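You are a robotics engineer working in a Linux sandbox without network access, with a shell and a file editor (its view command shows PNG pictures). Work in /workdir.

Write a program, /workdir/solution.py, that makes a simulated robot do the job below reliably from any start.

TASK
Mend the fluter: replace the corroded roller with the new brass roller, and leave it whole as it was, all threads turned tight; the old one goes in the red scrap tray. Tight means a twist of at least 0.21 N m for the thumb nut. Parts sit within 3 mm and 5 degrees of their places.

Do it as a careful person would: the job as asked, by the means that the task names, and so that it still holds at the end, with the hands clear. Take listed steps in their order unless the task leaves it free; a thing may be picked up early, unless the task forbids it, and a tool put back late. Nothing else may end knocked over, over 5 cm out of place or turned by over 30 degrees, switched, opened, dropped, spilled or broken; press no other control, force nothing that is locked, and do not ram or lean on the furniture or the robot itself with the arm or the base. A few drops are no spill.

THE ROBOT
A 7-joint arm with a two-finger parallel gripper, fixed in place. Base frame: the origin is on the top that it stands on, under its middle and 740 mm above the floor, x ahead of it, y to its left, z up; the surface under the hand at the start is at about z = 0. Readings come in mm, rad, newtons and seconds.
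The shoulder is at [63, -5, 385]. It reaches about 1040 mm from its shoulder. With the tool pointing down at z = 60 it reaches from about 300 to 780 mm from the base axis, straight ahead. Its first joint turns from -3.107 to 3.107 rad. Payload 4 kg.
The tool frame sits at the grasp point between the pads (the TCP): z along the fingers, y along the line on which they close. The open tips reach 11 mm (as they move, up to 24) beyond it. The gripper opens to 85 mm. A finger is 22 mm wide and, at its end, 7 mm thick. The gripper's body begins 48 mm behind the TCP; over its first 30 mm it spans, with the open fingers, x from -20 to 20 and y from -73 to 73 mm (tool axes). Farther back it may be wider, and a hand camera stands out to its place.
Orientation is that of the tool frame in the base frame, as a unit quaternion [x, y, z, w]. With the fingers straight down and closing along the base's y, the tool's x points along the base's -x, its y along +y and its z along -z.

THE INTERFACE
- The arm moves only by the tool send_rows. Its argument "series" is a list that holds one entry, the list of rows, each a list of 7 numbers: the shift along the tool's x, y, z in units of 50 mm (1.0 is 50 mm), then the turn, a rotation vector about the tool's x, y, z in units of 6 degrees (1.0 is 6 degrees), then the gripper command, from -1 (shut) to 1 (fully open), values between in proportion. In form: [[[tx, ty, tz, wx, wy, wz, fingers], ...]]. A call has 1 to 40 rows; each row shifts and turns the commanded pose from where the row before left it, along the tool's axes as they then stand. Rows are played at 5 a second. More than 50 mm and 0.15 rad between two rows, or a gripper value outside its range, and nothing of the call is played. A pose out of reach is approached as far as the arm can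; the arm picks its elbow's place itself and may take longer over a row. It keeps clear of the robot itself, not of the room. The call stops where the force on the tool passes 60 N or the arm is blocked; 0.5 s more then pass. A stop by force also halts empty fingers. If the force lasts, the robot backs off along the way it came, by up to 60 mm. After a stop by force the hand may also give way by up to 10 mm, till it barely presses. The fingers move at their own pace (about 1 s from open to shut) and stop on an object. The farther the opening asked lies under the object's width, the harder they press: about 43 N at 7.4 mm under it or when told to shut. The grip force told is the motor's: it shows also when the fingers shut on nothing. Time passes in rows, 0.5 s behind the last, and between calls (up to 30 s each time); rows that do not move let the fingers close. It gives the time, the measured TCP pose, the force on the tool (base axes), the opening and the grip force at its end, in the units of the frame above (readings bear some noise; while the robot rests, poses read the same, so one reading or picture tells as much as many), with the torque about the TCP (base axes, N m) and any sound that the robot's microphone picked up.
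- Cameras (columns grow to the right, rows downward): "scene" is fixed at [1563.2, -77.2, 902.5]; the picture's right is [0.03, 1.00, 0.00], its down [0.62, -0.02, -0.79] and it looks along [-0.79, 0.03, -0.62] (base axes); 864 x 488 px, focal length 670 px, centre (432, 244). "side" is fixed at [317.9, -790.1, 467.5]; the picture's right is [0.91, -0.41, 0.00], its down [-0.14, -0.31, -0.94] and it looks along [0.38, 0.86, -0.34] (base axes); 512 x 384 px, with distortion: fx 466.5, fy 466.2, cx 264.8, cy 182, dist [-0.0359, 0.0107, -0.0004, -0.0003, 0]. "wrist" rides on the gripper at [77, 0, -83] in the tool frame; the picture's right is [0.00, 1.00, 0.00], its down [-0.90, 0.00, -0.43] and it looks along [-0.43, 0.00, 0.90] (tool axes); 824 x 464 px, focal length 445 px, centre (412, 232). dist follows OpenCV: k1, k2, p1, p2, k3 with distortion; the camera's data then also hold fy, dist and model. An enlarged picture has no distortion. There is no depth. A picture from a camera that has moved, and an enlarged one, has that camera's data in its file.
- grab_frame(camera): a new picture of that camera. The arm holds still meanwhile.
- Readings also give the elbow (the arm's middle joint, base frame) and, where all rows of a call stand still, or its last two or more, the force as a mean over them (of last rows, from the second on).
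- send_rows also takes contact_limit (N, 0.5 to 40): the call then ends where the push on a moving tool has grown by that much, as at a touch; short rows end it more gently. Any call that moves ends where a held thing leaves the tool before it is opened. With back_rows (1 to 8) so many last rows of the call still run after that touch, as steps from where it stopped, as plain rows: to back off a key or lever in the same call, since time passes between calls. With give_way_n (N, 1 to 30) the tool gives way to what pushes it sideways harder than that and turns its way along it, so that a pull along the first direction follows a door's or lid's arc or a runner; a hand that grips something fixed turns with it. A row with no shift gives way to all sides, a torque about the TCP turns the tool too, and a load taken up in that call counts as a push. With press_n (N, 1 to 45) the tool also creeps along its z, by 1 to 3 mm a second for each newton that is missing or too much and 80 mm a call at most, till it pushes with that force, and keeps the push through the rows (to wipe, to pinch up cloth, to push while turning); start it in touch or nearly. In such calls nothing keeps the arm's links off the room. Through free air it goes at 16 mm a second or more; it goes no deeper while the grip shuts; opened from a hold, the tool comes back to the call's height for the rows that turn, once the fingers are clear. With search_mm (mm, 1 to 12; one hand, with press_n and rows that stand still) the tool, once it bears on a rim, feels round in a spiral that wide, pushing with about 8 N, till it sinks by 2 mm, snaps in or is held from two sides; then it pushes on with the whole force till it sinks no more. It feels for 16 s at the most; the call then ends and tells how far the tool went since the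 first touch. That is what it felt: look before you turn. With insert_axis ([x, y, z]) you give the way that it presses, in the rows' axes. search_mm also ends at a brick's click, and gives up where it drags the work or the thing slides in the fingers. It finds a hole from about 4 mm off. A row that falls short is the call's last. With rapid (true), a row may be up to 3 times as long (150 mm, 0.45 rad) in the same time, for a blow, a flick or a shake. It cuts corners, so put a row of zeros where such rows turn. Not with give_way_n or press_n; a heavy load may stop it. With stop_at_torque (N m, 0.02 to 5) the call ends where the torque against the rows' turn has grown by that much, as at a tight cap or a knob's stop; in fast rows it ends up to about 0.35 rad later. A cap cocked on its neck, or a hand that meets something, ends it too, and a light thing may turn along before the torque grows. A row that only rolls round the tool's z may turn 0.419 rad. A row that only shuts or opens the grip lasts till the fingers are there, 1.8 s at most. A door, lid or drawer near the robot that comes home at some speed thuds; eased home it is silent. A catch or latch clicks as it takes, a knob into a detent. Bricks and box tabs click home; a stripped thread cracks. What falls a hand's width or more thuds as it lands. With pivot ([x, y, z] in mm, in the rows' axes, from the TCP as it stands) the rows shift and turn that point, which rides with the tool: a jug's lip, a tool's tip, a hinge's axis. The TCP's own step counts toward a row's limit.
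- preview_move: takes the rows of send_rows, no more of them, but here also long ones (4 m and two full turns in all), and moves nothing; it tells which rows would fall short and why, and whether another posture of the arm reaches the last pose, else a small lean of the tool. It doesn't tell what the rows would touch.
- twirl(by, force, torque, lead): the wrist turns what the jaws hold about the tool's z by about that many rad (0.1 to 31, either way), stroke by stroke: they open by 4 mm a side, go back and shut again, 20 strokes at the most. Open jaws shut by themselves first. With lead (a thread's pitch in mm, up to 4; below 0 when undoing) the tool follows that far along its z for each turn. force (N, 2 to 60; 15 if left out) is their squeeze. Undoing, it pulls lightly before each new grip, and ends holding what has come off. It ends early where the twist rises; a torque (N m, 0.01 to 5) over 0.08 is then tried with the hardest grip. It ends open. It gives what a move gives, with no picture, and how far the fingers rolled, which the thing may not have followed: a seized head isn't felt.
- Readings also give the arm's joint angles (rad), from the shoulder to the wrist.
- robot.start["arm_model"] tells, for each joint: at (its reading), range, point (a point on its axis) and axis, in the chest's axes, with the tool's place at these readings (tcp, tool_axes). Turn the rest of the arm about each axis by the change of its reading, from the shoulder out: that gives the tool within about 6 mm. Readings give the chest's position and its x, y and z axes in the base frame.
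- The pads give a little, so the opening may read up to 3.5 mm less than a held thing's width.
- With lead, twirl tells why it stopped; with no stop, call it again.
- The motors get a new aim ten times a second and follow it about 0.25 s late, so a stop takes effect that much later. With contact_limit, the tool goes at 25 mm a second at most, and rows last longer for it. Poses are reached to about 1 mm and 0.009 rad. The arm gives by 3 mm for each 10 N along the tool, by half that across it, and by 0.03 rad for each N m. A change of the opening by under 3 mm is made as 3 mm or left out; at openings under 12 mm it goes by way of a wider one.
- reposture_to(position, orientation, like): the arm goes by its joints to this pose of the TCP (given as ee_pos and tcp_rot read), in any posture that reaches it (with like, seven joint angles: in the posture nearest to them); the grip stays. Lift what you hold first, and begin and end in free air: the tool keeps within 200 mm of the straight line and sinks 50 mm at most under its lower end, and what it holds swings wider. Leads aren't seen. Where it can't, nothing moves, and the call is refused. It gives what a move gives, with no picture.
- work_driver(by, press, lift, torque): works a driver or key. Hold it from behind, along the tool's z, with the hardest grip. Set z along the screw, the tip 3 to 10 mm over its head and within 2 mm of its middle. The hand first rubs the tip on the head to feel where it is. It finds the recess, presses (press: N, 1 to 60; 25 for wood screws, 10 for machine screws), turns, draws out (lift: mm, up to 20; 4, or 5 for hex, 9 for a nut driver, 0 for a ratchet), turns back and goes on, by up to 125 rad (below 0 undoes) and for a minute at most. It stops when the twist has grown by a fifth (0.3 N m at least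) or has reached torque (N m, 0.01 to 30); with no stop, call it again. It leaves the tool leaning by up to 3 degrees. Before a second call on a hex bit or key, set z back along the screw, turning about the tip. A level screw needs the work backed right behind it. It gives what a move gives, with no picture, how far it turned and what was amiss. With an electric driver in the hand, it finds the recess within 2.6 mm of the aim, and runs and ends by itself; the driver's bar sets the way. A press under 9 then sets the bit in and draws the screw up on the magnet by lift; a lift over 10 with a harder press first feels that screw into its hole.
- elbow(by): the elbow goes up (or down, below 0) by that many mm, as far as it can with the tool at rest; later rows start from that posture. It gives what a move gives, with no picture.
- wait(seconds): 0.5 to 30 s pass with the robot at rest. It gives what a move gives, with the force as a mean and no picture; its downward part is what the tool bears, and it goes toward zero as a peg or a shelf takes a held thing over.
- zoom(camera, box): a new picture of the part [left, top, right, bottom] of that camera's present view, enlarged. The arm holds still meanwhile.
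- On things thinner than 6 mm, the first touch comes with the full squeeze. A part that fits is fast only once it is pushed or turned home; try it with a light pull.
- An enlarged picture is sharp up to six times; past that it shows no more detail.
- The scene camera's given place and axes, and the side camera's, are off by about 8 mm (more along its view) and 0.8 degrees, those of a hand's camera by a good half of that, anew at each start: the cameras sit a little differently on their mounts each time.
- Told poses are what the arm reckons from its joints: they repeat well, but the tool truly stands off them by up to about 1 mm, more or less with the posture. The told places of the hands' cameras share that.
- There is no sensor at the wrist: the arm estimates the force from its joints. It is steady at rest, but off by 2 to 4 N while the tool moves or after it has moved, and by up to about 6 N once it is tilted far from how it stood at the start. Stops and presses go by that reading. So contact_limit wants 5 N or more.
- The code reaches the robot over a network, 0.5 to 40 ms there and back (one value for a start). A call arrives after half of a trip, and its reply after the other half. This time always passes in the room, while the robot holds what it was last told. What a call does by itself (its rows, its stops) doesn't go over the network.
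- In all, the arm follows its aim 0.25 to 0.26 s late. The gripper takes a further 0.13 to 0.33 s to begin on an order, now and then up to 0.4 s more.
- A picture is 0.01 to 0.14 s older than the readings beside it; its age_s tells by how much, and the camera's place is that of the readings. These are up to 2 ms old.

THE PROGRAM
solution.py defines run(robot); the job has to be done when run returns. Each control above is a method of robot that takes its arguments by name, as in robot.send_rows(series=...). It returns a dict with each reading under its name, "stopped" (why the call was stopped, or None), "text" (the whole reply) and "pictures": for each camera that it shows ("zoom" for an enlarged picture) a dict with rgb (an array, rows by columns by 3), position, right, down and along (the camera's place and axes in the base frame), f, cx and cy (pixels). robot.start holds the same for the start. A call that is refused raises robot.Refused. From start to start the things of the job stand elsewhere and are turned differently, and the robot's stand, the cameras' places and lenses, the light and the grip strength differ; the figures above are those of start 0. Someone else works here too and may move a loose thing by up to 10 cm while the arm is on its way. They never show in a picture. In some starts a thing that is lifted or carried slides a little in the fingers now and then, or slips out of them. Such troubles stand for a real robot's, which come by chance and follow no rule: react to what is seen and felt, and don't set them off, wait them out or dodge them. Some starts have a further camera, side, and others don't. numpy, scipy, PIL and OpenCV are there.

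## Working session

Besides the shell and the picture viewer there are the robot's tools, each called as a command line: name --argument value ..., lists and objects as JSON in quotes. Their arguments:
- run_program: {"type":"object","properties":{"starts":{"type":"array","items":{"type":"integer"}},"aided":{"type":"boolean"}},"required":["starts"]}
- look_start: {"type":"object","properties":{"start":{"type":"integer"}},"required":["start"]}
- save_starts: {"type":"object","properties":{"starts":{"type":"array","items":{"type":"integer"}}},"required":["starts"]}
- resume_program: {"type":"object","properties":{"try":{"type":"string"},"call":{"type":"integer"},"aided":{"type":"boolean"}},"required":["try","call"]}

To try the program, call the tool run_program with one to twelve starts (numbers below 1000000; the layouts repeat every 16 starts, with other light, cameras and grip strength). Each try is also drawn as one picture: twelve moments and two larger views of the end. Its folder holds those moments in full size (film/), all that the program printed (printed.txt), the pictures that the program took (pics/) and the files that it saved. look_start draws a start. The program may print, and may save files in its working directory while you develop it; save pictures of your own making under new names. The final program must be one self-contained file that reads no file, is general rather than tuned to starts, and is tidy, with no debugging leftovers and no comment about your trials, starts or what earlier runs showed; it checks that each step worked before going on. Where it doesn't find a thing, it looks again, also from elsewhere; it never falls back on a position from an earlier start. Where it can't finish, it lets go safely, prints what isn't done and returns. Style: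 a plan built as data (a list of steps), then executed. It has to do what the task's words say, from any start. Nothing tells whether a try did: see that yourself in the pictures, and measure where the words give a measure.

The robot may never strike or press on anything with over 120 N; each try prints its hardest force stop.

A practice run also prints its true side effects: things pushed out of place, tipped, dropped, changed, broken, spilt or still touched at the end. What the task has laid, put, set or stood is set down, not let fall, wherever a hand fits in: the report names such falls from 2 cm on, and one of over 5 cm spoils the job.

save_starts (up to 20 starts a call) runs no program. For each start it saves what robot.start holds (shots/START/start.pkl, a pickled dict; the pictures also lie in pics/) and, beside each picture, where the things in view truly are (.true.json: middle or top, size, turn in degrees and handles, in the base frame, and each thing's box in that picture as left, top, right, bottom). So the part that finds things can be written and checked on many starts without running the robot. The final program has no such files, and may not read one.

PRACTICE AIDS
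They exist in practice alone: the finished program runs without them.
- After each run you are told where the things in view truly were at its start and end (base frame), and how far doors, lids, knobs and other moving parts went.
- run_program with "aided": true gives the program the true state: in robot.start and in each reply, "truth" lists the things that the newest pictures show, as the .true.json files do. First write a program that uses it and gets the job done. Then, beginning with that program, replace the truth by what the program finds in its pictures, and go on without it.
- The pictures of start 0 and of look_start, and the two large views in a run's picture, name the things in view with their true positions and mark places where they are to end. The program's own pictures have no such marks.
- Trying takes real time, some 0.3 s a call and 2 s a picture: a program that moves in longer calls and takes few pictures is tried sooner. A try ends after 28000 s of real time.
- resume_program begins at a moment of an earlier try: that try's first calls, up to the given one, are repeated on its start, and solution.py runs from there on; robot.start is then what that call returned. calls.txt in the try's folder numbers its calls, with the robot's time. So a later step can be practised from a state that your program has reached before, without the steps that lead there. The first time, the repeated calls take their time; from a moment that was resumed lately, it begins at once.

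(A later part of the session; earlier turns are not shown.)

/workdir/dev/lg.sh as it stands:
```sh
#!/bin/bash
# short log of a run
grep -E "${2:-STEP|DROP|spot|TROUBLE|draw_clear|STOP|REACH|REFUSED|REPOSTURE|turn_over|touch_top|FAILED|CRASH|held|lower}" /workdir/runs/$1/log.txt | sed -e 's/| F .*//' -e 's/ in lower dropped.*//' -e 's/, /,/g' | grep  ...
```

run_program --starts '[3,14,9,17,18,23,26,24]' --aided true

```text
start 3: the program ran to its end; ended at 1392 s after 693 calls; force stops 0; side effects: none; picture: runs/021_start3/film.png
truly, at the start (base frame, mm): new brass roller middle [375.0, 156.0, 33.0], turned 135.0 degrees; top roller middle [523.0, -1.0, 72.0], turned 135.0 degrees; green yoke middle [530.0, -7.0, 88.0], turned 135.0 degrees; thumb nut middle [557.0, -58.0, 106.0], turned 135.0 degrees; thumb nut middle [503.0, 44.0, 106.0], turned 135.0 degrees; corroded roller middle [530.0, -7.0, 46.0], turned 135.0 degrees; red scrap tray top [487.0, 200.0, 13.0], turned 131.0 degrees; fluter frame middle [530.0, -7.0, 60.0], turned 135.0 degrees; fluter work board middle [541.0, 4.0, 20.0], turned 135.0 degrees; fluter leaflet middle [360.0, -240.0, 133.0], turned 142.0 degrees; red scrap tray middle [487.0, 200.0, 22.0], turned 131.0 degrees
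truly, at the end (base frame, mm): new brass roller middle [531.0, -7.0, 46.0], turned 135.0 degrees; top roller middle [525.0, -1.0, 73.0], turned 135.0 degrees; green yoke middle [531.0, -5.0, 89.0], turned 135.0 degrees; thumb nut middle [561.0, -49.0, 112.0], turned 2.0 degrees; thumb nut middle [504.0, 44.0, 106.0], turned 141.0 degrees; corroded roller middle [489.0, 200.0, 26.0], turned 132.0 degrees; red scrap tray top [485.0, 199.0, 13.0], turned 132.0 degrees; fluter frame middle [531.0, -7.0, 60.0], turned 135.0 degrees; fluter work board middle [541.0, 4.0, 20.0], turned 135.0 degrees; fluter leaflet middle [360.0, -240.0, 133.0], turned 142.0 degrees; red scrap tray middle [485.0, 199.0, 22.0], turned 132.0 degrees
Stopped: the far nut is not to be seen. Not done:
  move far nut: far stud
  tighten far nut: far stud
  confirm corroded roller: scrap tray
  withdraw

start 14: the program ran to its end; ended at 766 s after 406 calls; force stops 0; side effects: none; picture: runs/021_start14/film.png
truly, at the start (base frame, mm): new brass roller middle [722.0, 49.0, 33.0], turned 45.0 degrees; top roller middle [565.0, -99.0, 72.0], turned 45.0 degrees; green yoke middle [559.0, -106.0, 88.0], turned 45.0 degrees; thumb nut middle [508.0, -133.0, 106.0], turned 45.0 degrees; thumb nut middle [610.0, -79.0, 106.0], turned 45.0 degrees; corroded roller middle [558.0, -106.0, 46.0], turned 45.0 degrees; red scrap tray top [798.0, -5.0, 13.0], turned 48.0 degrees; fluter leaflet middle [359.0, 70.0, 133.0], turned 45.0 degrees; fluter frame middle [559.0, -106.0, 60.0], turned 45.0 degrees; fluter work board middle [569.0, -117.0, 20.0], turned 45.0 degrees; red scrap tray middle [798.0, -5.0, 22.0], turned 48.0 degrees
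truly, at the end (base frame, mm): new brass roller middle [722.0, 49.0, 33.0], turned 45.0 degrees; top roller middle [565.0, -98.0, 72.0], turned 45.0 degrees; green yoke middle [558.0, -106.0, 88.0], turned 45.0 degrees; thumb nut middle [377.0, -66.0, 7.0], turned -20.0 degrees; thumb nut middle [516.0, 0.0, 16.0], turned 163.0 degrees; corroded roller middle [559.0, -106.0, 46.0], turned 45.0 degrees; red scrap tray top [798.0, -5.0, 13.0], turned 48.0 degrees; fluter leaflet middle [357.0, 71.0, 133.0], turned 45.0 degrees; fluter frame middle [558.0, -106.0, 60.0], turned 45.0 degrees; fluter work board middle [569.0, -117.0, 20.0], turned 45.0 degrees; red scrap tray middle [798.0, -5.0, 22.0], turned 48.0 degrees
Stopped: the part slipped out of the fingers. Not done:
  move far nut: far mat
  move yoke: bars
  move top roller: left cradle
  move corroded roller: scrap tray
  move brass roller: lower bearings
  move top roller: upper bearings
  move yoke: top of the frame
  move knob-side nut: knob-side stud
  tighten knob-side nut: knob-side stud
  move far nut: far stud
  tighten far nut: far stud
  confirm corroded roller: scrap tray
  withdraw

start 9: the program ran to its end; ended at 1028 s after 499 calls; force stops 0; side effects: none; picture: runs/021_start9/film.png
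truly, at the start (base frame, mm): new brass roller middle [375.0, 227.0, 33.0], turned 135.0 degrees; top roller middle [523.0, 70.0, 72.0], turned 135.0 degrees; green yoke middle [530.0, 64.0, 88.0], turned 135.0 degrees; thumb nut middle [557.0, 13.0, 106.0], turned 135.0 degrees; thumb nut middle [503.0, 115.0, 106.0], turned 135.0 degrees; corroded roller middle [530.0, 63.0, 46.0], turned 135.0 degrees; red scrap tray top [432.0, 305.0, 13.0], turned -54.0 degrees; fluter frame middle [530.0, 64.0, 60.0], turned 135.0 degrees; fluter work board middle [541.0, 74.0, 20.0], turned 135.0 degrees; fluter leaflet middle [353.0, -177.0, 133.0], turned 129.0 degrees; red scrap tray middle [432.0, 305.0, 22.0], turned -54.0 degrees
truly, at the end (base frame, mm): new brass roller middle [531.0, 63.0, 46.0], turned 135.0 degrees; top roller middle [524.0, 71.0, 72.0], turned 135.0 degrees; green yoke middle [530.0, 65.0, 88.0], turned 135.0 degrees; thumb nut middle [557.0, 13.0, 106.0], turned 91.0 degrees; thumb nut middle [504.0, 115.0, 106.0], turned -69.0 degrees; corroded roller middle [433.0, 304.0, 26.0], turned 126.0 degrees; red scrap tray top [432.0, 305.0, 13.0], turned -54.0 degrees; fluter frame middle [530.0, 64.0, 60.0], turned 135.0 degrees; fluter work board middle [541.0, 74.0, 20.0], turned 135.0 degrees; red scrap tray middle [432.0, 305.0, 22.0], turned -54.0 degrees
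The fluter is mended, and the corroded roller lies in the scrap tray.

start 17: the program ran to its end; ended at 1137 s after 554 calls; force stops 0; side effects: none; picture: runs/021_start17/film.png
truly, at the start (base frame, mm): new brass roller middle [476.0, 545.0, 33.0], turned 90.0 degrees; top roller middle [469.0, 329.0, 72.0], turned 90.0 degrees; green yoke middle [470.0, 320.0, 88.0], turned 90.0 degrees; thumb nut middle [453.0, 265.0, 106.0], turned 90.0 degrees; thumb nut middle [487.0, 375.0, 106.0], turned 90.0 degrees; corroded roller middle [470.0, 320.0, 46.0], turned 90.0 degrees; red scrap tray top [575.0, 545.0, 13.0], turned 90.0 degrees; fluter leaflet middle [186.0, 332.0, 133.0], turned 95.0 degrees
truly, at the end (base frame, mm): new brass roller middle [470.0, 321.0, 46.0], turned 90.0 degrees; top roller middle [470.0, 330.0, 72.0], turned 90.0 degrees; green yoke middle [469.0, 320.0, 88.0], turned 90.0 degrees; thumb nut middle [452.0, 265.0, 106.0], turned 106.0 degrees; thumb nut middle [487.0, 375.0, 106.0], turned 80.0 degrees; corroded roller middle [579.0, 536.0, 26.0], turned 89.0 degrees; red scrap tray top [575.0, 545.0, 13.0], turned 90.0 degrees; fluter frame middle [470.0, 320.0, 60.0], turned 90.0 degrees; fluter work board middle [485.0, 320.0, 20.0], turned 90.0 degrees; red scrap tray middle [575.0, 545.0, 22.0], turned 90.0 degrees; fluter leaflet middle [186.0, 332.0, 133.0], turned 95.0 degrees
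The fluter is mended, and the corroded roller lies in the scrap tray.

start 18: the program ran to its end; ended at 746 s after 403 calls; force stops 0; side effects: none; picture: runs/021_start18/film.png
truly, at the start (base frame, mm): new brass roller middle [476.0, 545.0, 33.0], turned 90.0 degrees; top roller middle [469.0, 330.0, 72.0], turned 90.0 degrees; green yoke middle [470.0, 320.0, 88.0], turned 90.0 degrees; thumb nut middle [453.0, 265.0, 106.0], turned 90.0 degrees; thumb nut middle [487.0, 375.0, 106.0], turned 90.0 degrees; corroded roller middle [469.0, 320.0, 46.0], turned 90.0 degrees; red scrap tray top [575.0, 545.0, 13.0], turned 90.0 degrees; fluter frame middle [470.0, 320.0, 60.0], turned 90.0 degrees; fluter leaflet middle [212.0, 329.0, 133.0], turned 91.0 degrees; fluter work board middle [485.0, 320.0, 20.0], turned 90.0 degrees
truly, at the end (base frame, mm): new brass roller middle [470.0, 319.0, 46.0], turned 90.0 degrees; top roller middle [469.0, 330.0, 72.0], turned 90.0 degrees; green yoke middle [470.0, 169.0, 35.0], turned 90.0 degrees; thumb nut middle [322.0, 277.0, 12.0], turned 79.0 degrees; thumb nut middle [365.0, 366.0, 16.0], turned 83.0 degrees; corroded roller middle [577.0, 536.0, 26.0], turned 91.0 degrees; red scrap tray top [575.0, 545.0, 13.0], turned 90.0 degrees; fluter frame middle [470.0, 320.0, 60.0], turned 90.0 degrees; fluter work board middle [485.0, 320.0, 20.0], turned 90.0 degrees; fluter leaflet middle [211.0, 329.0, 133.0], turned 91.0 degrees; red scrap tray middle [575.0, 545.0, 22.0], turned 90.0 degrees
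Stopped: the yoke lies upside down. Not done:
  move yoke: top of the frame
  move knob-side nut: knob-side stud
  tighten knob-side nut: knob-side stud
  move far nut: far stud
  tighten far nut: far stud
  confirm corroded roller: scrap tray
  withdraw

start 23: the program ran to its end; ended at 1351 s after 691 calls; force stops 0; side effects: none; picture: runs/021_start23/film.png
truly, at the start (base frame, mm): new brass roller middle [722.0, 49.0, 33.0], turned 45.0 degrees; top roller middle [565.0, -99.0, 72.0], turned 45.0 degrees; green yoke middle [559.0, -106.0, 88.0], turned 45.0 degrees; thumb nut middle [508.0, -133.0, 106.0], turned 45.0 degrees; thumb nut middle [610.0, -79.0, 106.0], turned 45.0 degrees; corroded roller middle [558.0, -106.0, 46.0], turned 45.0 degrees; red scrap tray top [792.0, -21.0, 13.0], turned 45.0 degrees; fluter leaflet middle [359.0, 70.0, 133.0], turned 43.0 degrees; fluter frame middle [559.0, -106.0, 60.0], turned 45.0 degrees; fluter work board middle [569.0, -117.0, 20.0], turned 45.0 degrees; red scrap tray middle [792.0, -21.0, 22.0], turned 45.0 degrees
truly, at the end (base frame, mm): new brass roller middle [559.0, -106.0, 46.0], turned 45.0 degrees; top roller middle [566.0, -99.0, 72.0], turned 45.0 degrees; green yoke middle [558.0, -107.0, 88.0], turned 45.0 degrees; thumb nut middle [507.0, -132.0, 106.0], turned 15.0 degrees; thumb nut middle [609.0, -79.0, 106.0], turned -25.0 degrees; corroded roller middle [783.0, -25.0, 26.0], turned 45.0 degrees; red scrap tray top [792.0, -21.0, 13.0], turned 45.0 degrees; fluter frame middle [558.0, -106.0, 60.0], turned 45.0 degrees; fluter work board middle [569.0, -116.0, 20.0], turned 45.0 degrees; red scrap tray middle [792.0, -21.0, 22.0], turned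 45.0 degrees; fluter leaflet middle [359.0, 70.0, 133.0], turned 43.0 degrees
The fluter is mended, and the corroded roller lies in the scrap tray.

start 26: the program ran to its end; ended at 1033 s after 496 calls; force stops 0; side effects: none; picture: runs/021_start26/film.png
truly, at the start (base frame, mm): new brass roller middle [446.0, 156.0, 33.0], turned 135.0 degrees; top roller middle [594.0, -1.0, 72.0], turned 135.0 degrees; green yoke middle [601.0, -7.0, 88.0], turned 135.0 degrees; thumb nut middle [628.0, -58.0, 106.0], turned 135.0 degrees; thumb nut middle [574.0, 44.0, 106.0], turned 135.0 degrees; corroded roller middle [601.0, -7.0, 46.0], turned 135.0 degrees; red scrap tray top [522.0, 210.0, 13.0], turned 121.0 degrees; red scrap tray middle [522.0, 210.0, 22.0], turned 121.0 degrees
truly, at the end (base frame, mm): new brass roller middle [602.0, -7.0, 46.0], turned 135.0 degrees; top roller middle [593.0, 1.0, 72.0], turned 135.0 degrees; green yoke middle [603.0, -7.0, 88.0], turned 135.0 degrees; thumb nut middle [629.0, -58.0, 106.0], turned 63.0 degrees; thumb nut middle [575.0, 44.0, 106.0], turned 86.0 degrees; corroded roller middle [521.0, 211.0, 26.0], turned 121.0 degrees; red scrap tray top [522.0, 210.0, 13.0], turned 121.0 degrees; fluter frame middle [602.0, -7.0, 60.0], turned 135.0 degrees; fluter work board middle [612.0, 4.0, 20.0], turned 135.0 degrees; red scrap tray middle [522.0, 210.0, 22.0], turned 121.0 degrees; fluter leaflet middle [479.0, -261.0, 133.0], turned 137.0 degrees
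The fluter is mended, and the corroded roller lies in the scrap tray.

start 24: the program ran to its end; ended at 966 s after 485 calls; force stops 0; side effects: none; picture: runs/021_start24/film.png
truly, at the start (base frame, mm): new brass roller middle [722.0, 49.0, 33.0], turned 45.0 degrees; top roller middle [565.0, -99.0, 72.0], turned 45.0 degrees; green yoke middle [559.0, -106.0, 88.0], turned 45.0 degrees; thumb nut middle [508.0, -133.0, 106.0], turned 45.0 degrees; thumb nut middle [610.0, -79.0, 106.0], turned 45.0 degrees; corroded roller middle [558.0, -106.0, 46.0], turned 45.0 degrees; red scrap tray top [792.0, -21.0, 13.0], turned 45.0 degrees; fluter leaflet middle [353.0, 113.0, 133.0], turned 48.0 degrees; fluter frame middle [559.0, -106.0, 60.0], turned 45.0 degrees; fluter work board middle [569.0, -117.0, 20.0], turned 45.0 degrees; red scrap tray middle [792.0, -21.0, 22.0], turned 45.0 degrees
truly, at the end (base frame, mm): new brass roller middle [561.0, -106.0, 46.0], turned 45.0 degrees; top roller middle [567.0, -100.0, 72.0], turned 45.0 degrees; green yoke middle [560.0, -107.0, 88.0], turned 45.0 degrees; thumb nut middle [508.0, -133.0, 106.0], turned 68.0 degrees; thumb nut middle [610.0, -80.0, 106.0], turned 72.0 degrees; corroded roller middle [797.0, -31.0, 26.0], turned -135.0 degrees; red scrap tray top [795.0, -31.0, 13.0], turned 44.0 degrees; fluter frame middle [559.0, -106.0, 60.0], turned 45.0 degrees; fluter work board middle [570.0, -117.0, 20.0], turned 45.0 degrees; red scrap tray middle [795.0, -31.0, 22.0], turned 44.0 degrees
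The fluter is mended, and the corroded roller lies in the scrap tray.
```

```bash
cd /workdir; P='DROP|spot|TROUBLE|draw_clear|STOP|REACH|REFUSED|REPOSTURE|turn_over|FAILED|CRASH|END'; echo "=== 14"; dev/lg.sh 021_start14 "STEP|grasp|grip|$P" | awk '$1>95' | head -60 | cut -c1-135; echo "=== 3"; dev/lg.sh 021_start3 "STEP|$P" | awk '$1>400' | head -40 | cut -c1-135
```

```text
=== 14
 120 266.9 STEP 4 move far nut far mat [-0.8,0.9,-1.0,1.7,0.9,1.0,1.8]
 122 269.4 !! DROP far nut [-53.2,31.8,167.6,58.1,0.0]
 132 280.2 spot far nut 2 0.71 [-63.0,167.0,0.6,-45.0,0.0] up -1.00 ERR [0.6,2.6,-8.4] yaw 24.0 tilt 131
 139 298.3 draw_clear far nut [-54.0,157.8,0.6,-45.0,0.2] [-53.9,157.9,55.7,-44.9,-0.1]
 149 306.4 spot far nut 2 0.99 [-63.2,154.2,1.3,-45.0,-0.0] up -1.00 ERR [-1.0,-0.4,1.3] yaw 31.0 tilt 180
 152 311.9 grasp cost 5.1 clash -0.1 [6.4,-0.0,24.5,35.7] open 43.4 lean 35
 155 322.6 !! TROUBLE in reach_for the fingers met something on their way to the far nut [-65.8,139.0,33.2,-104.8,-34.7] 43.2
 166 334.7 spot far nut 2 0.97 [-63.1,154.6,0.8,-45.0,-0.0] up -1.00 
 174 355.0 draw_clear far nut [-75.5,154.2,0.6,-45.0,-0.8] [-75.3,154.0,55.3,0.2,0.0]
 185 364.8 spot far nut 2 0.96 [-70.2,154.3,1.1,-45.0,0.0] up -1.00 
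 188 370.5 grasp cost 8.5 clash -2.0 [-11.2,-0.0,23.4,55.1] open 43.4 lean 54
 190 382.2 !! TROUBLE in reach_for the hand met something on its way down [-80.5,113.7,50.7,75.6,53.3] 43.2
 198 392.1 REPOSTURE [-1.056,1.257,-1.559,1.168,0.339,1.96,1.726] -> [-0.255,0.478,-0.002,1.312,0.002,1.351,0.005] None
 201 400.6 grasp cost 13.5 clash 0.0 [6.4,-0.0,24.5,35.8] open 43.4 lean 35
 204 411.4 !! TROUBLE in reach_for the fingers met something on their way to the far nut [-73.3,139.7,33.2,-104.7,-34.6] 43.6
 215 423.2 spot far nut 2 0.97 [-70.4,154.2,1.5,-45.0,-0.0] up -1.00 
 223 443.6 draw_clear far nut [-82.7,154.2,1.5,-45.0,-0.7] [-82.4,153.8,55.5,-0.0,0.1]
 234 453.6 spot far nut 2 0.96 [-79.8,154.4,1.3,-45.0,-0.0] up -1.00 
 237 459.6 grasp cost 16.7 clash -1.1 [-11.2,-0.0,21.4,55.1] open 43.4 lean 54
 240 473.2 !! TROUBLE in reach_for the fingers met something on their way to the far nut [-85.8,133.2,30.6,74.9,54.3] 43.2
 247 482.4 REPOSTURE [-1.096,1.155,-1.405,1.257,0.222,1.88,1.831] -> [-0.248,0.478,-0.012,1.314,0.009,1.349,-0.002] None
 253 494.6 spot far nut 2 0.99 [-79.9,154.3,1.2,-45.0,-0.0] up -1.00 
 261 514.8 draw_clear far nut [-92.2,154.3,1.2,-45.0,-0.8] [-91.4,155.0,54.8,-0.0,0.3]
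 272 525.0 spot far nut 2 0.99 [-86.7,154.4,1.6,-45.0,0.0] up -1.00 ERR [-0.5,-0.2,1.6] yaw 26.0 tilt 180
 280 545.6 draw_clear far nut [-99.1,154.3,1.5,-45.0,-0.7] [-99.5,153.2,55.1,-0.0,-0.2]
 291 556.0 spot far nut 2 0.99 [-95.4,154.2,2.0,-45.0,0.0] up -1.00 ERR [-0.7,-0.4,2.0] yaw 25.0 tilt 180
 299 576.8 draw_clear far nut [-81.8,154.3,2.0,-45.0,-0.4] [-82.2,154.3,56.2,-0.0,0.0]
 310 588.2 spot far nut 2 0.99 [-86.1,154.6,1.2,-45.0,-0.0] up -1.00 ERR [-0.6,-0.6,1.2] yaw 25.0 tilt 180
 313 594.2 grasp cost 18.9 clash -2.2 [10.7,-0.0,24.0,45.2] open 43.4 lean 45
 316 605.4 !! TROUBLE in reach_for the fingers met something on their way to the far nut [-89.5,138.7,32.0,-104.8,-44.7] 43.6
 327 618.7 spot far nut 2 0.99 [-86.3,154.6,1.2,-45.0,-0.0] up -1.00 ERR [-0.8,-0.6,1.2] yaw 25.0 tilt 180
 335 639.0 draw_clear far nut [-98.9,154.6,1.2,-45.0,-0.6] [-98.4,155.6,55.3,0.2,0.1]
 346 649.3 spot far nut 2 0.97 [-95.4,154.4,1.6,-45.0,-0.0] up -1.00 
 354 669.8 draw_clear far nut [-107.7,154.3,1.5,-45.0,-0.6] [-107.8,153.9,55.5,0.1,-0.2]
 365 681.4 spot far nut 2 0.99 [-101.6,154.6,1.3,-45.0,-0.0] up -1.00 
 373 702.7 draw_clear far nut [-88.1,154.5,1.2,-45.0,-0.6] [-88.5,154.4,55.5,0.1,-0.1]
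 384 714.2 spot far nut 2 1.00 [-93.6,154.3,1.9,-45.0,-0.0] up -1.00 ERR [-1.1,-0.9,1.9] yaw 24.0 tilt 180
 387 720.6 grasp cost 17.3 clash 1.2 [-10.7,-0.0,24.0,45.3] open 43.4 lean 45
 389 731.7 !! TROUBLE in reach_for the hand met something on its way down [-84.1,120.7,78.7,104.3,43.8] 43.2
 396 743.1 grasp cost 25.0 clash -1.6 [-11.2,-0.0,21.4,55.1] open 43.4 lean 54
 400 758.6 grip 29.5 37.6 [-95.7,144.2,24.1,75.1,54.6]
 402 760.3 STOP stopped in row 7: the held thing left the tool; the commanded pose is now the measured one [-0.1,0.5,-2.1]
 402 762.0 !! TROUBLE in lift the part slipped out of the fingers [-95.7,144.2,120.1,74.9,54.5] 0.0
 402 762.0 !! FAILED the part slipped out of the fingers
 402 762.0 STEP 5 recover [-1.1,1.6,-1.3,1.5,0.7,1.6,1.9]
 406 766.4 END [-1.14,0.26,-1.56,0.99,-0.99,0.01,-2.1] [0.37,1.75,1.03,2.27,1.19,1.96,2.45]
=== 3
 427 829.2 STEP 13 move far nut far stud [0.3,0.6,0.3,1.8,-0.3,0.7,0.1]
 438 842.4 spot far nut 2 0.86 [-60.6,154.1,16.3,44.8,-5.2] up 0.99 ERR [-0.2,-0.5,1.3] yaw -63.2 tilt 12
 449 864.5 !! DROP far nut [-58.0,13.1,165.0,-135.0,-20.0]
 459 874.1 spot far nut 2 0.67 [-50.3,6.8,119.4,44.9,0.0] up 1.00 ERR [0.8,-1.9,0.4] yaw -2.1 tilt 49
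 462 881.2 spot far nut 3 0.62 [-50.6,6.5,120.3,44.9,0.0] up 1.00 ERR [0.6,-2.2,1.3] yaw -2.1 tilt 49
 465 891.5 spot far nut 4 0.56 [-50.7,6.5,120.3,44.8,0.0] up 1.00 ERR [0.5,-2.3,1.3] yaw -2.2 tilt 49
 469 901.6 spot far nut 4 0.57 [146.4,-117.1,52.0,45.0,0.0] up 1.00 ERR [91.5,-100.4,-61.0] yaw 39.0 tilt 0
 472 908.6 spot far nut 4 0.63 [146.2,-117.2,52.5,45.0,-0.0] up 1.00 ERR [91.3,-100.5,-60.5] yaw 39.0 tilt 0
 475 916.0 spot far nut 4 0.60 [-49.7,5.0,115.9,44.9,0.0] up 1.00 ERR [1.5,-3.8,-3.1] yaw -2.1 tilt 49
 478 925.3 spot far nut 4 0.64 [-49.6,4.9,116.1,44.9,0.0] up 1.00 ERR [1.6,-3.8,-2.9] yaw -2.1 tilt 49
 481 933.7 spot far nut 4 0.59 [-50.3,6.1,119.6,44.9,3.2] up 1.00 ERR [0.8,-2.0,0.7] yaw -2.1 tilt 49
 484 942.1 !! TROUBLE in find the far nut is not to be seen [-49.9,-0.3,190.9,-135.2,-3.1] 43.8
 494 950.9 spot far nut 2 0.67 [-50.5,7.0,119.1,44.6,0.0] up 1.00 ERR [0.7,-1.8,0.1] yaw -2.4 tilt 49
 497 958.2 spot far nut 3 0.62 [-50.7,6.8,119.6,45.0,0.0] up 1.00 ERR [0.5,-1.9,0.6] yaw -2.0 tilt 49
 500 969.2 spot far nut 4 0.56 [-50.6,6.8,119.4,44.9,0.0] up 1.00 ERR [0.6,-1.9,0.4] yaw -2.1 tilt 49
 504 979.6 spot far nut 4 0.57 [247.6,-154.6,27.5,-1.0,-0.0] up 0.02 ERR [192.6,-144.8,-78.6] yaw -7.0 tilt 0
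 507 986.4 spot far nut 4 0.87 [224.1,-169.7,23.2,-4.4,0.1] up -0.01 ERR [169.8,-145.9,-82.7] yaw -10.4 tilt 0
 514 1006.3 !! TROUBLE in close_on the far nut is not between the fingers [223.9,-181.9,35.2,-94.4,-35.6] 0.0
 525 1018.6 spot far nut 2 0.59 [256.4,-96.8,32.0,-88.6,-0.0] up 0.03 ERR [208.6,-79.9,-74.2] yaw 85.4 tilt 0
 528 1025.5 spot far nut 3 0.57 [257.3,-98.2,31.3,-87.5,-0.0] up 0.04 ERR [209.4,-81.1,-74.9] yaw 86.5 tilt 0
 531 1035.8 spot far nut 4 0.55 [281.8,-104.8,25.1,-93.0,0.1] up -0.05 ERR [220.0,-87.7,-80.5] yaw 81.0 tilt 0
 535 1045.8 spot far nut 4 0.62 [253.3,-146.5,28.5,-100.6,-0.1] up 0.04 ERR [205.3,-131.1,-77.8] yaw 73.4 tilt 0
 538 1053.3 spot far nut 4 0.55 [253.4,-146.5,28.2,-99.7,-0.1] up 0.04 ERR [205.4,-130.9,-78.1] yaw 74.3 tilt 0
 541 1060.6 spot far nut 4 0.65 [-49.2,3.6,118.5,-135.0,-0.0] up 1.00 ERR [2.0,-5.2,-0.5] yaw -2.0 tilt 49
 544 1068.1 spot far nut 4 0.63 [-50.4,6.5,119.8,-135.1,-0.0] up 1.00 ERR [0.8,-2.2,0.8] yaw -2.1 tilt 49
 547 1075.2 spot far nut 4 0.59 [-50.4,6.4,119.7,-135.2,-3.6] up 1.00 ERR [0.7,-1.7,0.7] yaw -2.1 tilt 49
 550 1083.7 !! TROUBLE in find the far nut is not to be seen [-50.4,0.0,190.5,-135.2,-3.5] 43.0
 560 1092.2 spot far nut 2 0.66 [-50.6,6.0,119.9,-135.4,-6.4] up 0.99 ERR [0.7,-1.7,1.0] yaw -2.4 tilt 49
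 563 1099.4 spot far nut 3 0.62 [-50.6,6.5,119.7,-135.1,-0.0] up 1.00 ERR [0.5,-2.2,0.7] yaw -2.1 tilt 49
 566 1109.8 spot far nut 4 0.56 [-50.8,6.5,119.5,-135.1,-0.0] up 1.00 ERR [0.4,-2.2,0.5] yaw -2.1 tilt 49
 570 1120.2 spot far nut 4 0.55 [-50.9,6.5,119.0,-135.1,-0.0] up 1.00 ERR [0.3,-2.3,0.0] yaw -2.1 tilt 49
 573 1127.5 spot far nut 4 0.58 [127.6,-156.7,17.6,179.0,0.0] up -0.03 ERR [72.8,-132.9,-88.2] yaw -7.0 tilt 0
 576 1136.2 spot far nut 4 0.58 [-49.5,5.1,115.3,-135.0,-0.0] up 1.00 ERR [1.7,-3.6,-3.7] yaw -2.0 tilt 49
 579 1143.8 spot far nut 4 0.63 [-49.3,4.1,117.0,-135.0,-0.0] up 1.00 ERR [1.9,-4.7,-2.0] yaw -2.0 tilt 49
 582 1151.2 spot far nut 4 0.59 [-50.3,6.6,119.5,-135.2,-0.0] up 1.00 ERR [0.9,-2.1,0.5] yaw -2.2 tilt 49
 585 1159.8 !! TROUBLE in find the far nut is not to be seen [-50.7,6.5,190.7,-135.4,-0.0] 44.1
 595 1168.7 spot far nut 2 0.64 [-50.5,7.2,119.1,-135.0,-0.0] up 1.00 ERR [0.7,-1.6,0.1] yaw -2.0 tilt 49
 598 1175.9 spot far nut 3 0.60 [-50.5,6.6,120.4,-135.1,-0.0] up 1.00 ERR [0.7,-2.2,1.4] yaw -2.0 tilt 49
 601 1186.3 spot far nut 4 0.53 [-50.7,6.6,119.9,-135.0,-0.0] up 1.00 ERR [0.5,-2.2,0.9] yaw -2.0 tilt 49
 605 1196.7 spot far nut 4 0.51 [-50.8,6.5,118.8,-135.0,-0.0] up 1.00 ERR [0.4,-2.2,-0.2] yaw -2.0 tilt 49
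```

```bash
cd /workdir; P='DROP|spot|TROUBLE|draw_clear|STOP|REACH|REFUSED|REPOSTURE|turn_over|FAILED|CRASH'; for s in 18 23 24; do echo "=== $s"; dev/lg.sh 021_start$s "$P" | grep -v "dropped\|spot tray" | head -36 | cut -c1-125; done
```

```text
=== 18
 53 129.5 !! DROP knob-side nut [45.0,105.0,150.8,-45.0,0.0]
 63 138.5 spot knob-side nut 2 0.96 [42.8,104.9,23.9,90.0,-0.0] up 1.00 ERR [0.2,-1.4,0.9] yaw -83.0 tilt 0
 125 284.3 !! DROP far nut [-45.0,105.0,55.0,-45.0,0.0]
 136 295.4 spot far nut 2 0.97 [-44.1,104.1,22.9,90.0,-0.0] up 1.00 ERR [0.2,-0.3,-0.1] yaw 87.0 tilt 0
 171 355.8 !! DROP yoke [-234.4,-5.1,38.3,-0.0,-0.1]
 182 370.0 spot yoke 2 0.93 [-234.9,-6.0,34.6,0.1,-0.0] up 1.00 ERR [-0.5,-0.4,0.8] yaw 0.1 tilt 0
 213 428.8 !! DROP top roller [-78.6,32.6,165.0,-0.1,-0.0]
 223 438.8 spot top roller 2 0.88 [-96.5,124.0,24.7,11.4,2.8] up 1.00 ERR [0.1,-0.5,0.2] yaw 0.4 tilt 50
 280 539.4 !! DROP brass roller [225.1,-5.1,66.0,0.0,0.0]
 291 552.5 spot brass roller 2 0.93 [225.7,-5.5,33.9,-0.2,-0.0] up 1.00 ERR [0.1,-0.7,0.9] yaw -0.2 tilt 13
 345 649.6 !! DROP yoke [-156.6,-3.4,165.0,-0.0,-0.1]
 355 659.5 spot yoke 2 0.52 [-16.0,171.8,35.2,-6.2,7.4] up 0.75 ERR [136.2,178.2,-7.9] yaw -6.2 tilt 1
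 358 674.8 spot yoke 3 0.65 [-150.9,3.2,39.1,2.2,-6.8] up 0.99 ERR [-1.8,3.1,-6.6] yaw 2.2 tilt 1
 361 695.3 spot yoke 4 0.80 [-17.5,-24.0,8.8,0.0,-0.0] up -1.00 ERR [132.9,-24.4,-15.4] yaw 0.0 tilt 1
 364 718.0 !! TROUBLE in take the yoke lies upside down [-17.8,-24.1,165.4,-55.5,0.1] 83.5
 370 722.3 !! TROUBLE in take the yoke lies upside down [-17.6,-23.0,165.4,-55.0,-0.1] 83.5
 376 726.7 !! TROUBLE in take the yoke lies upside down [-17.7,-21.9,164.8,-55.0,-0.1] 83.5
 382 730.9 !! TROUBLE in take the yoke lies upside down [-17.5,-22.2,165.6,-55.0,-0.1] 83.5
 388 735.0 !! TROUBLE in take the yoke lies upside down [-17.7,-22.3,165.3,-55.0,-0.1] 83.5
 394 739.3 !! TROUBLE in take the yoke lies upside down [-17.6,-22.7,165.1,-55.0,-0.1] 83.5
 400 743.6 !! TROUBLE in take the yoke lies upside down [-18.0,-22.0,164.9,-55.0,0.1] 83.5
 400 743.6 !! FAILED the yoke lies upside down
=== 23
 123 276.9 !! DROP yoke [-195.8,-4.1,165.0,-0.0,-0.0]
 133 287.0 spot yoke 2 0.92 [-193.6,-3.7,33.5,-0.3,-0.0] up 1.00 ERR [-0.1,1.0,-0.2] yaw -1.2 tilt 3
 256 498.4 !! DROP yoke [-78.8,-1.4,165.0,-0.0,-0.0]
 266 508.3 spot yoke 2 0.95 [-115.1,2.1,68.6,-4.4,44.4] up 0.71 ERR [0.3,-0.6,2.0] yaw -0.3 tilt 45
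 297 572.4 !! DROP knob-side nut [45.3,105.5,132.0,-45.0,0.0]
 308 582.0 spot knob-side nut 2 0.95 [58.2,65.9,10.4,134.9,-0.0] up -1.00 ERR [0.5,-0.3,1.4] yaw -83.0 tilt 180
 315 599.9 draw_clear knob-side nut [49.2,75.0,10.3,134.9,0.3] [48.5,75.0,70.5,-45.0,-0.3]
 325 608.1 spot knob-side nut 2 0.95 [58.3,66.2,10.0,134.9,0.0] up -1.00 ERR [0.6,-0.0,1.0] yaw -83.0 tilt 180
 332 625.6 draw_clear knob-side nut [49.1,75.3,10.1,134.9,0.5] [48.6,75.3,70.5,-45.0,0.3]
 342 633.9 spot knob-side nut 2 0.97 [58.2,66.1,9.6,134.9,-0.0] up -1.00 ERR [0.5,-0.1,0.6] yaw -83.0 tilt 180
 349 650.9 draw_clear knob-side nut [49.1,75.1,9.6,134.9,0.6] [48.9,75.2,71.6,-45.1,0.0]
 359 660.3 spot knob-side nut 2 0.97 [58.0,65.7,10.7,134.9,-0.0] up -1.00 ERR [0.4,-0.5,1.7] yaw -83.0 tilt 180
 365 678.4 !! TROUBLE in reach_for the fingers met something on their way to the knob-side nut [69.4,75.7,42.3,44.9,-35.0] 43
 376 693.2 spot knob-side nut 2 0.98 [58.0,66.5,9.4,134.9,-0.0] up -1.00 ERR [0.3,0.3,0.4] yaw -83.0 tilt 180
 383 711.5 draw_clear knob-side nut [49.0,75.2,9.2,134.9,0.8] [49.4,76.0,68.8,-45.2,0.0]
 393 720.0 spot knob-side nut 2 0.95 [58.1,66.2,9.7,134.9,0.0] up -1.00 ERR [0.4,-0.0,0.7] yaw -83.0 tilt 180
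 400 738.5 draw_clear knob-side nut [48.9,75.1,9.6,134.9,0.6] [48.7,76.0,71.5,-45.0,-0.1]
 410 746.4 spot knob-side nut 2 0.95 [58.1,66.0,9.9,134.9,0.0] up -1.00 ERR [0.5,-0.2,0.9] yaw -83.0 tilt 180
 417 764.3 draw_clear knob-side nut [49.1,74.9,9.8,134.9,0.6] [48.3,75.2,70.9,-45.1,0.1]
 427 772.5 spot knob-side nut 2 0.97 [58.1,65.8,10.2,134.9,0.0] up -1.00 ERR [0.5,-0.4,1.2] yaw -83.0 tilt 180
 433 790.9 !! TROUBLE in reach_for the fingers met something on their way to the knob-side nut [70.6,77.2,41.5,-135.2,44.9] 4
 444 803.9 spot knob-side nut 2 0.95 [58.0,65.8,10.6,134.9,-0.0] up -1.00 ERR [0.4,-0.4,1.6] yaw -83.0 tilt 180
 451 821.9 draw_clear knob-side nut [49.1,74.9,10.4,134.9,0.5] [48.6,75.3,69.9,-44.9,-0.1]
 461 829.9 spot knob-side nut 2 0.96 [58.1,66.2,9.8,134.9,-0.0] up -1.00 ERR [0.4,-0.0,0.8] yaw -83.0 tilt 180
 468 847.4 draw_clear knob-side nut [49.1,75.1,9.8,134.9,0.6] [49.0,75.2,68.7,-44.9,0.0]
 478 855.4 spot knob-side nut 2 0.97 [58.3,65.7,10.4,134.9,0.0] up -1.00 ERR [0.6,-0.5,1.4] yaw -83.0 tilt 180
 485 873.5 draw_clear knob-side nut [49.3,75.1,10.5,134.9,0.2] [49.1,74.6,72.3,-45.5,0.1]
 495 883.1 spot knob-side nut 2 0.96 [58.3,65.7,10.6,134.9,0.0] up -1.00 ERR [0.6,-0.5,1.6] yaw -83.0 tilt 180
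 506 907.5 REPOSTURE [1.129,0.293,1.161,1.965,0.098,0.538,-0.653] -> [-0.031,0.478,0.003,1.314,-0.002,1.351,0.009] None
 511 928.1 turn_over [23.7,105.0,29.6,180.0,-54.5] [50.5,104.6,25.8,165.0,-89.8] up -0.00 [-0.68,1.2,0.04,2.15,-1.79,1.02,0.2
 518 939.0 spot knob-side nut 2 0.91 [54.5,105.6,24.7,89.9,0.0] up -0.01 ERR [0.4,0.5,0.8] yaw 0.0 tilt 90
 532 975.7 turn_over [79.2,105.0,34.4,-0.0,45.3] [91.2,105.3,22.4,-0.1,-0.3] up 1.00 [-0.96,1.28,-0.71,2.14,0.44,-0.26,1.08]
 539 984.7 spot knob-side nut 2 0.99 [92.2,105.8,24.3,-45.1,0.0] up 1.00 ERR [0.5,0.0,1.3] yaw 61.0 tilt 0
 548 1001.6 STOP stopped in row 4: the held thing left the tool; the commanded pose is now the measured one [0.5,3.0,0.3]
 548 1002.8 !! TROUBLE in lift the part slipped out of the fingers [92.6,106.1,96.3,-45.2,-0.0] 0.0
 559 1013.7 spot knob-side nut 2 0.95 [85.7,100.8,24.0,-45.1,-0.0] up 1.00 ERR [0.3,0.0,1.0] yaw 61.0 tilt 0
=== 24
 4 3.6 REPOSTURE [-0.747,0.663,-1.326,1.518,0.644,1.461,2.543] -> [-0.005,0.478,-0.003,1.316,-0.002,1.349,0.005] None
 168 348.2 !! DROP corroded roller [254.3,-9.0,184.0,-0.0,-0.0]
 178 357.6 spot corroded roller 2 0.41 [254.0,-9.1,171.0,-0.0,0.2] up 1.00 ERR [53.0,102.6,145.0] yaw 1.0 tilt 174
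 181 365.6 spot corroded roller 3 0.85 [201.9,-110.7,24.4,-1.1,-0.0] up 1.00 ERR [1.0,1.0,-1.6] yaw -0.0 tilt 174
 279 528.4 !! TROUBLE in close_on the knob-side nut is not between the fingers [45.7,105.0,34.9,-45.1,0.0] 0.0
 290 541.0 spot knob-side nut 2 0.97 [0.4,92.0,23.9,-45.1,-0.0] up 1.00 ERR [0.1,-0.1,0.9] yaw -35.0 tilt 0
 300 560.8 !! DROP knob-side nut [1.4,91.9,77.8,-45.1,-0.0]
 311 573.3 spot knob-side nut 2 0.98 [1.3,94.2,24.7,-45.1,0.0] up 1.00 ERR [0.3,-0.0,1.7] yaw -40.0 tilt 0
 405 782.9 !! DROP far nut [-54.7,15.7,160.0,-60.1,0.0]
 415 791.5 spot far nut 2 0.97 [-55.1,16.3,121.1,179.9,0.0] up 1.00 ERR [0.6,-0.3,0.1] yaw 20.9 tilt 0
```

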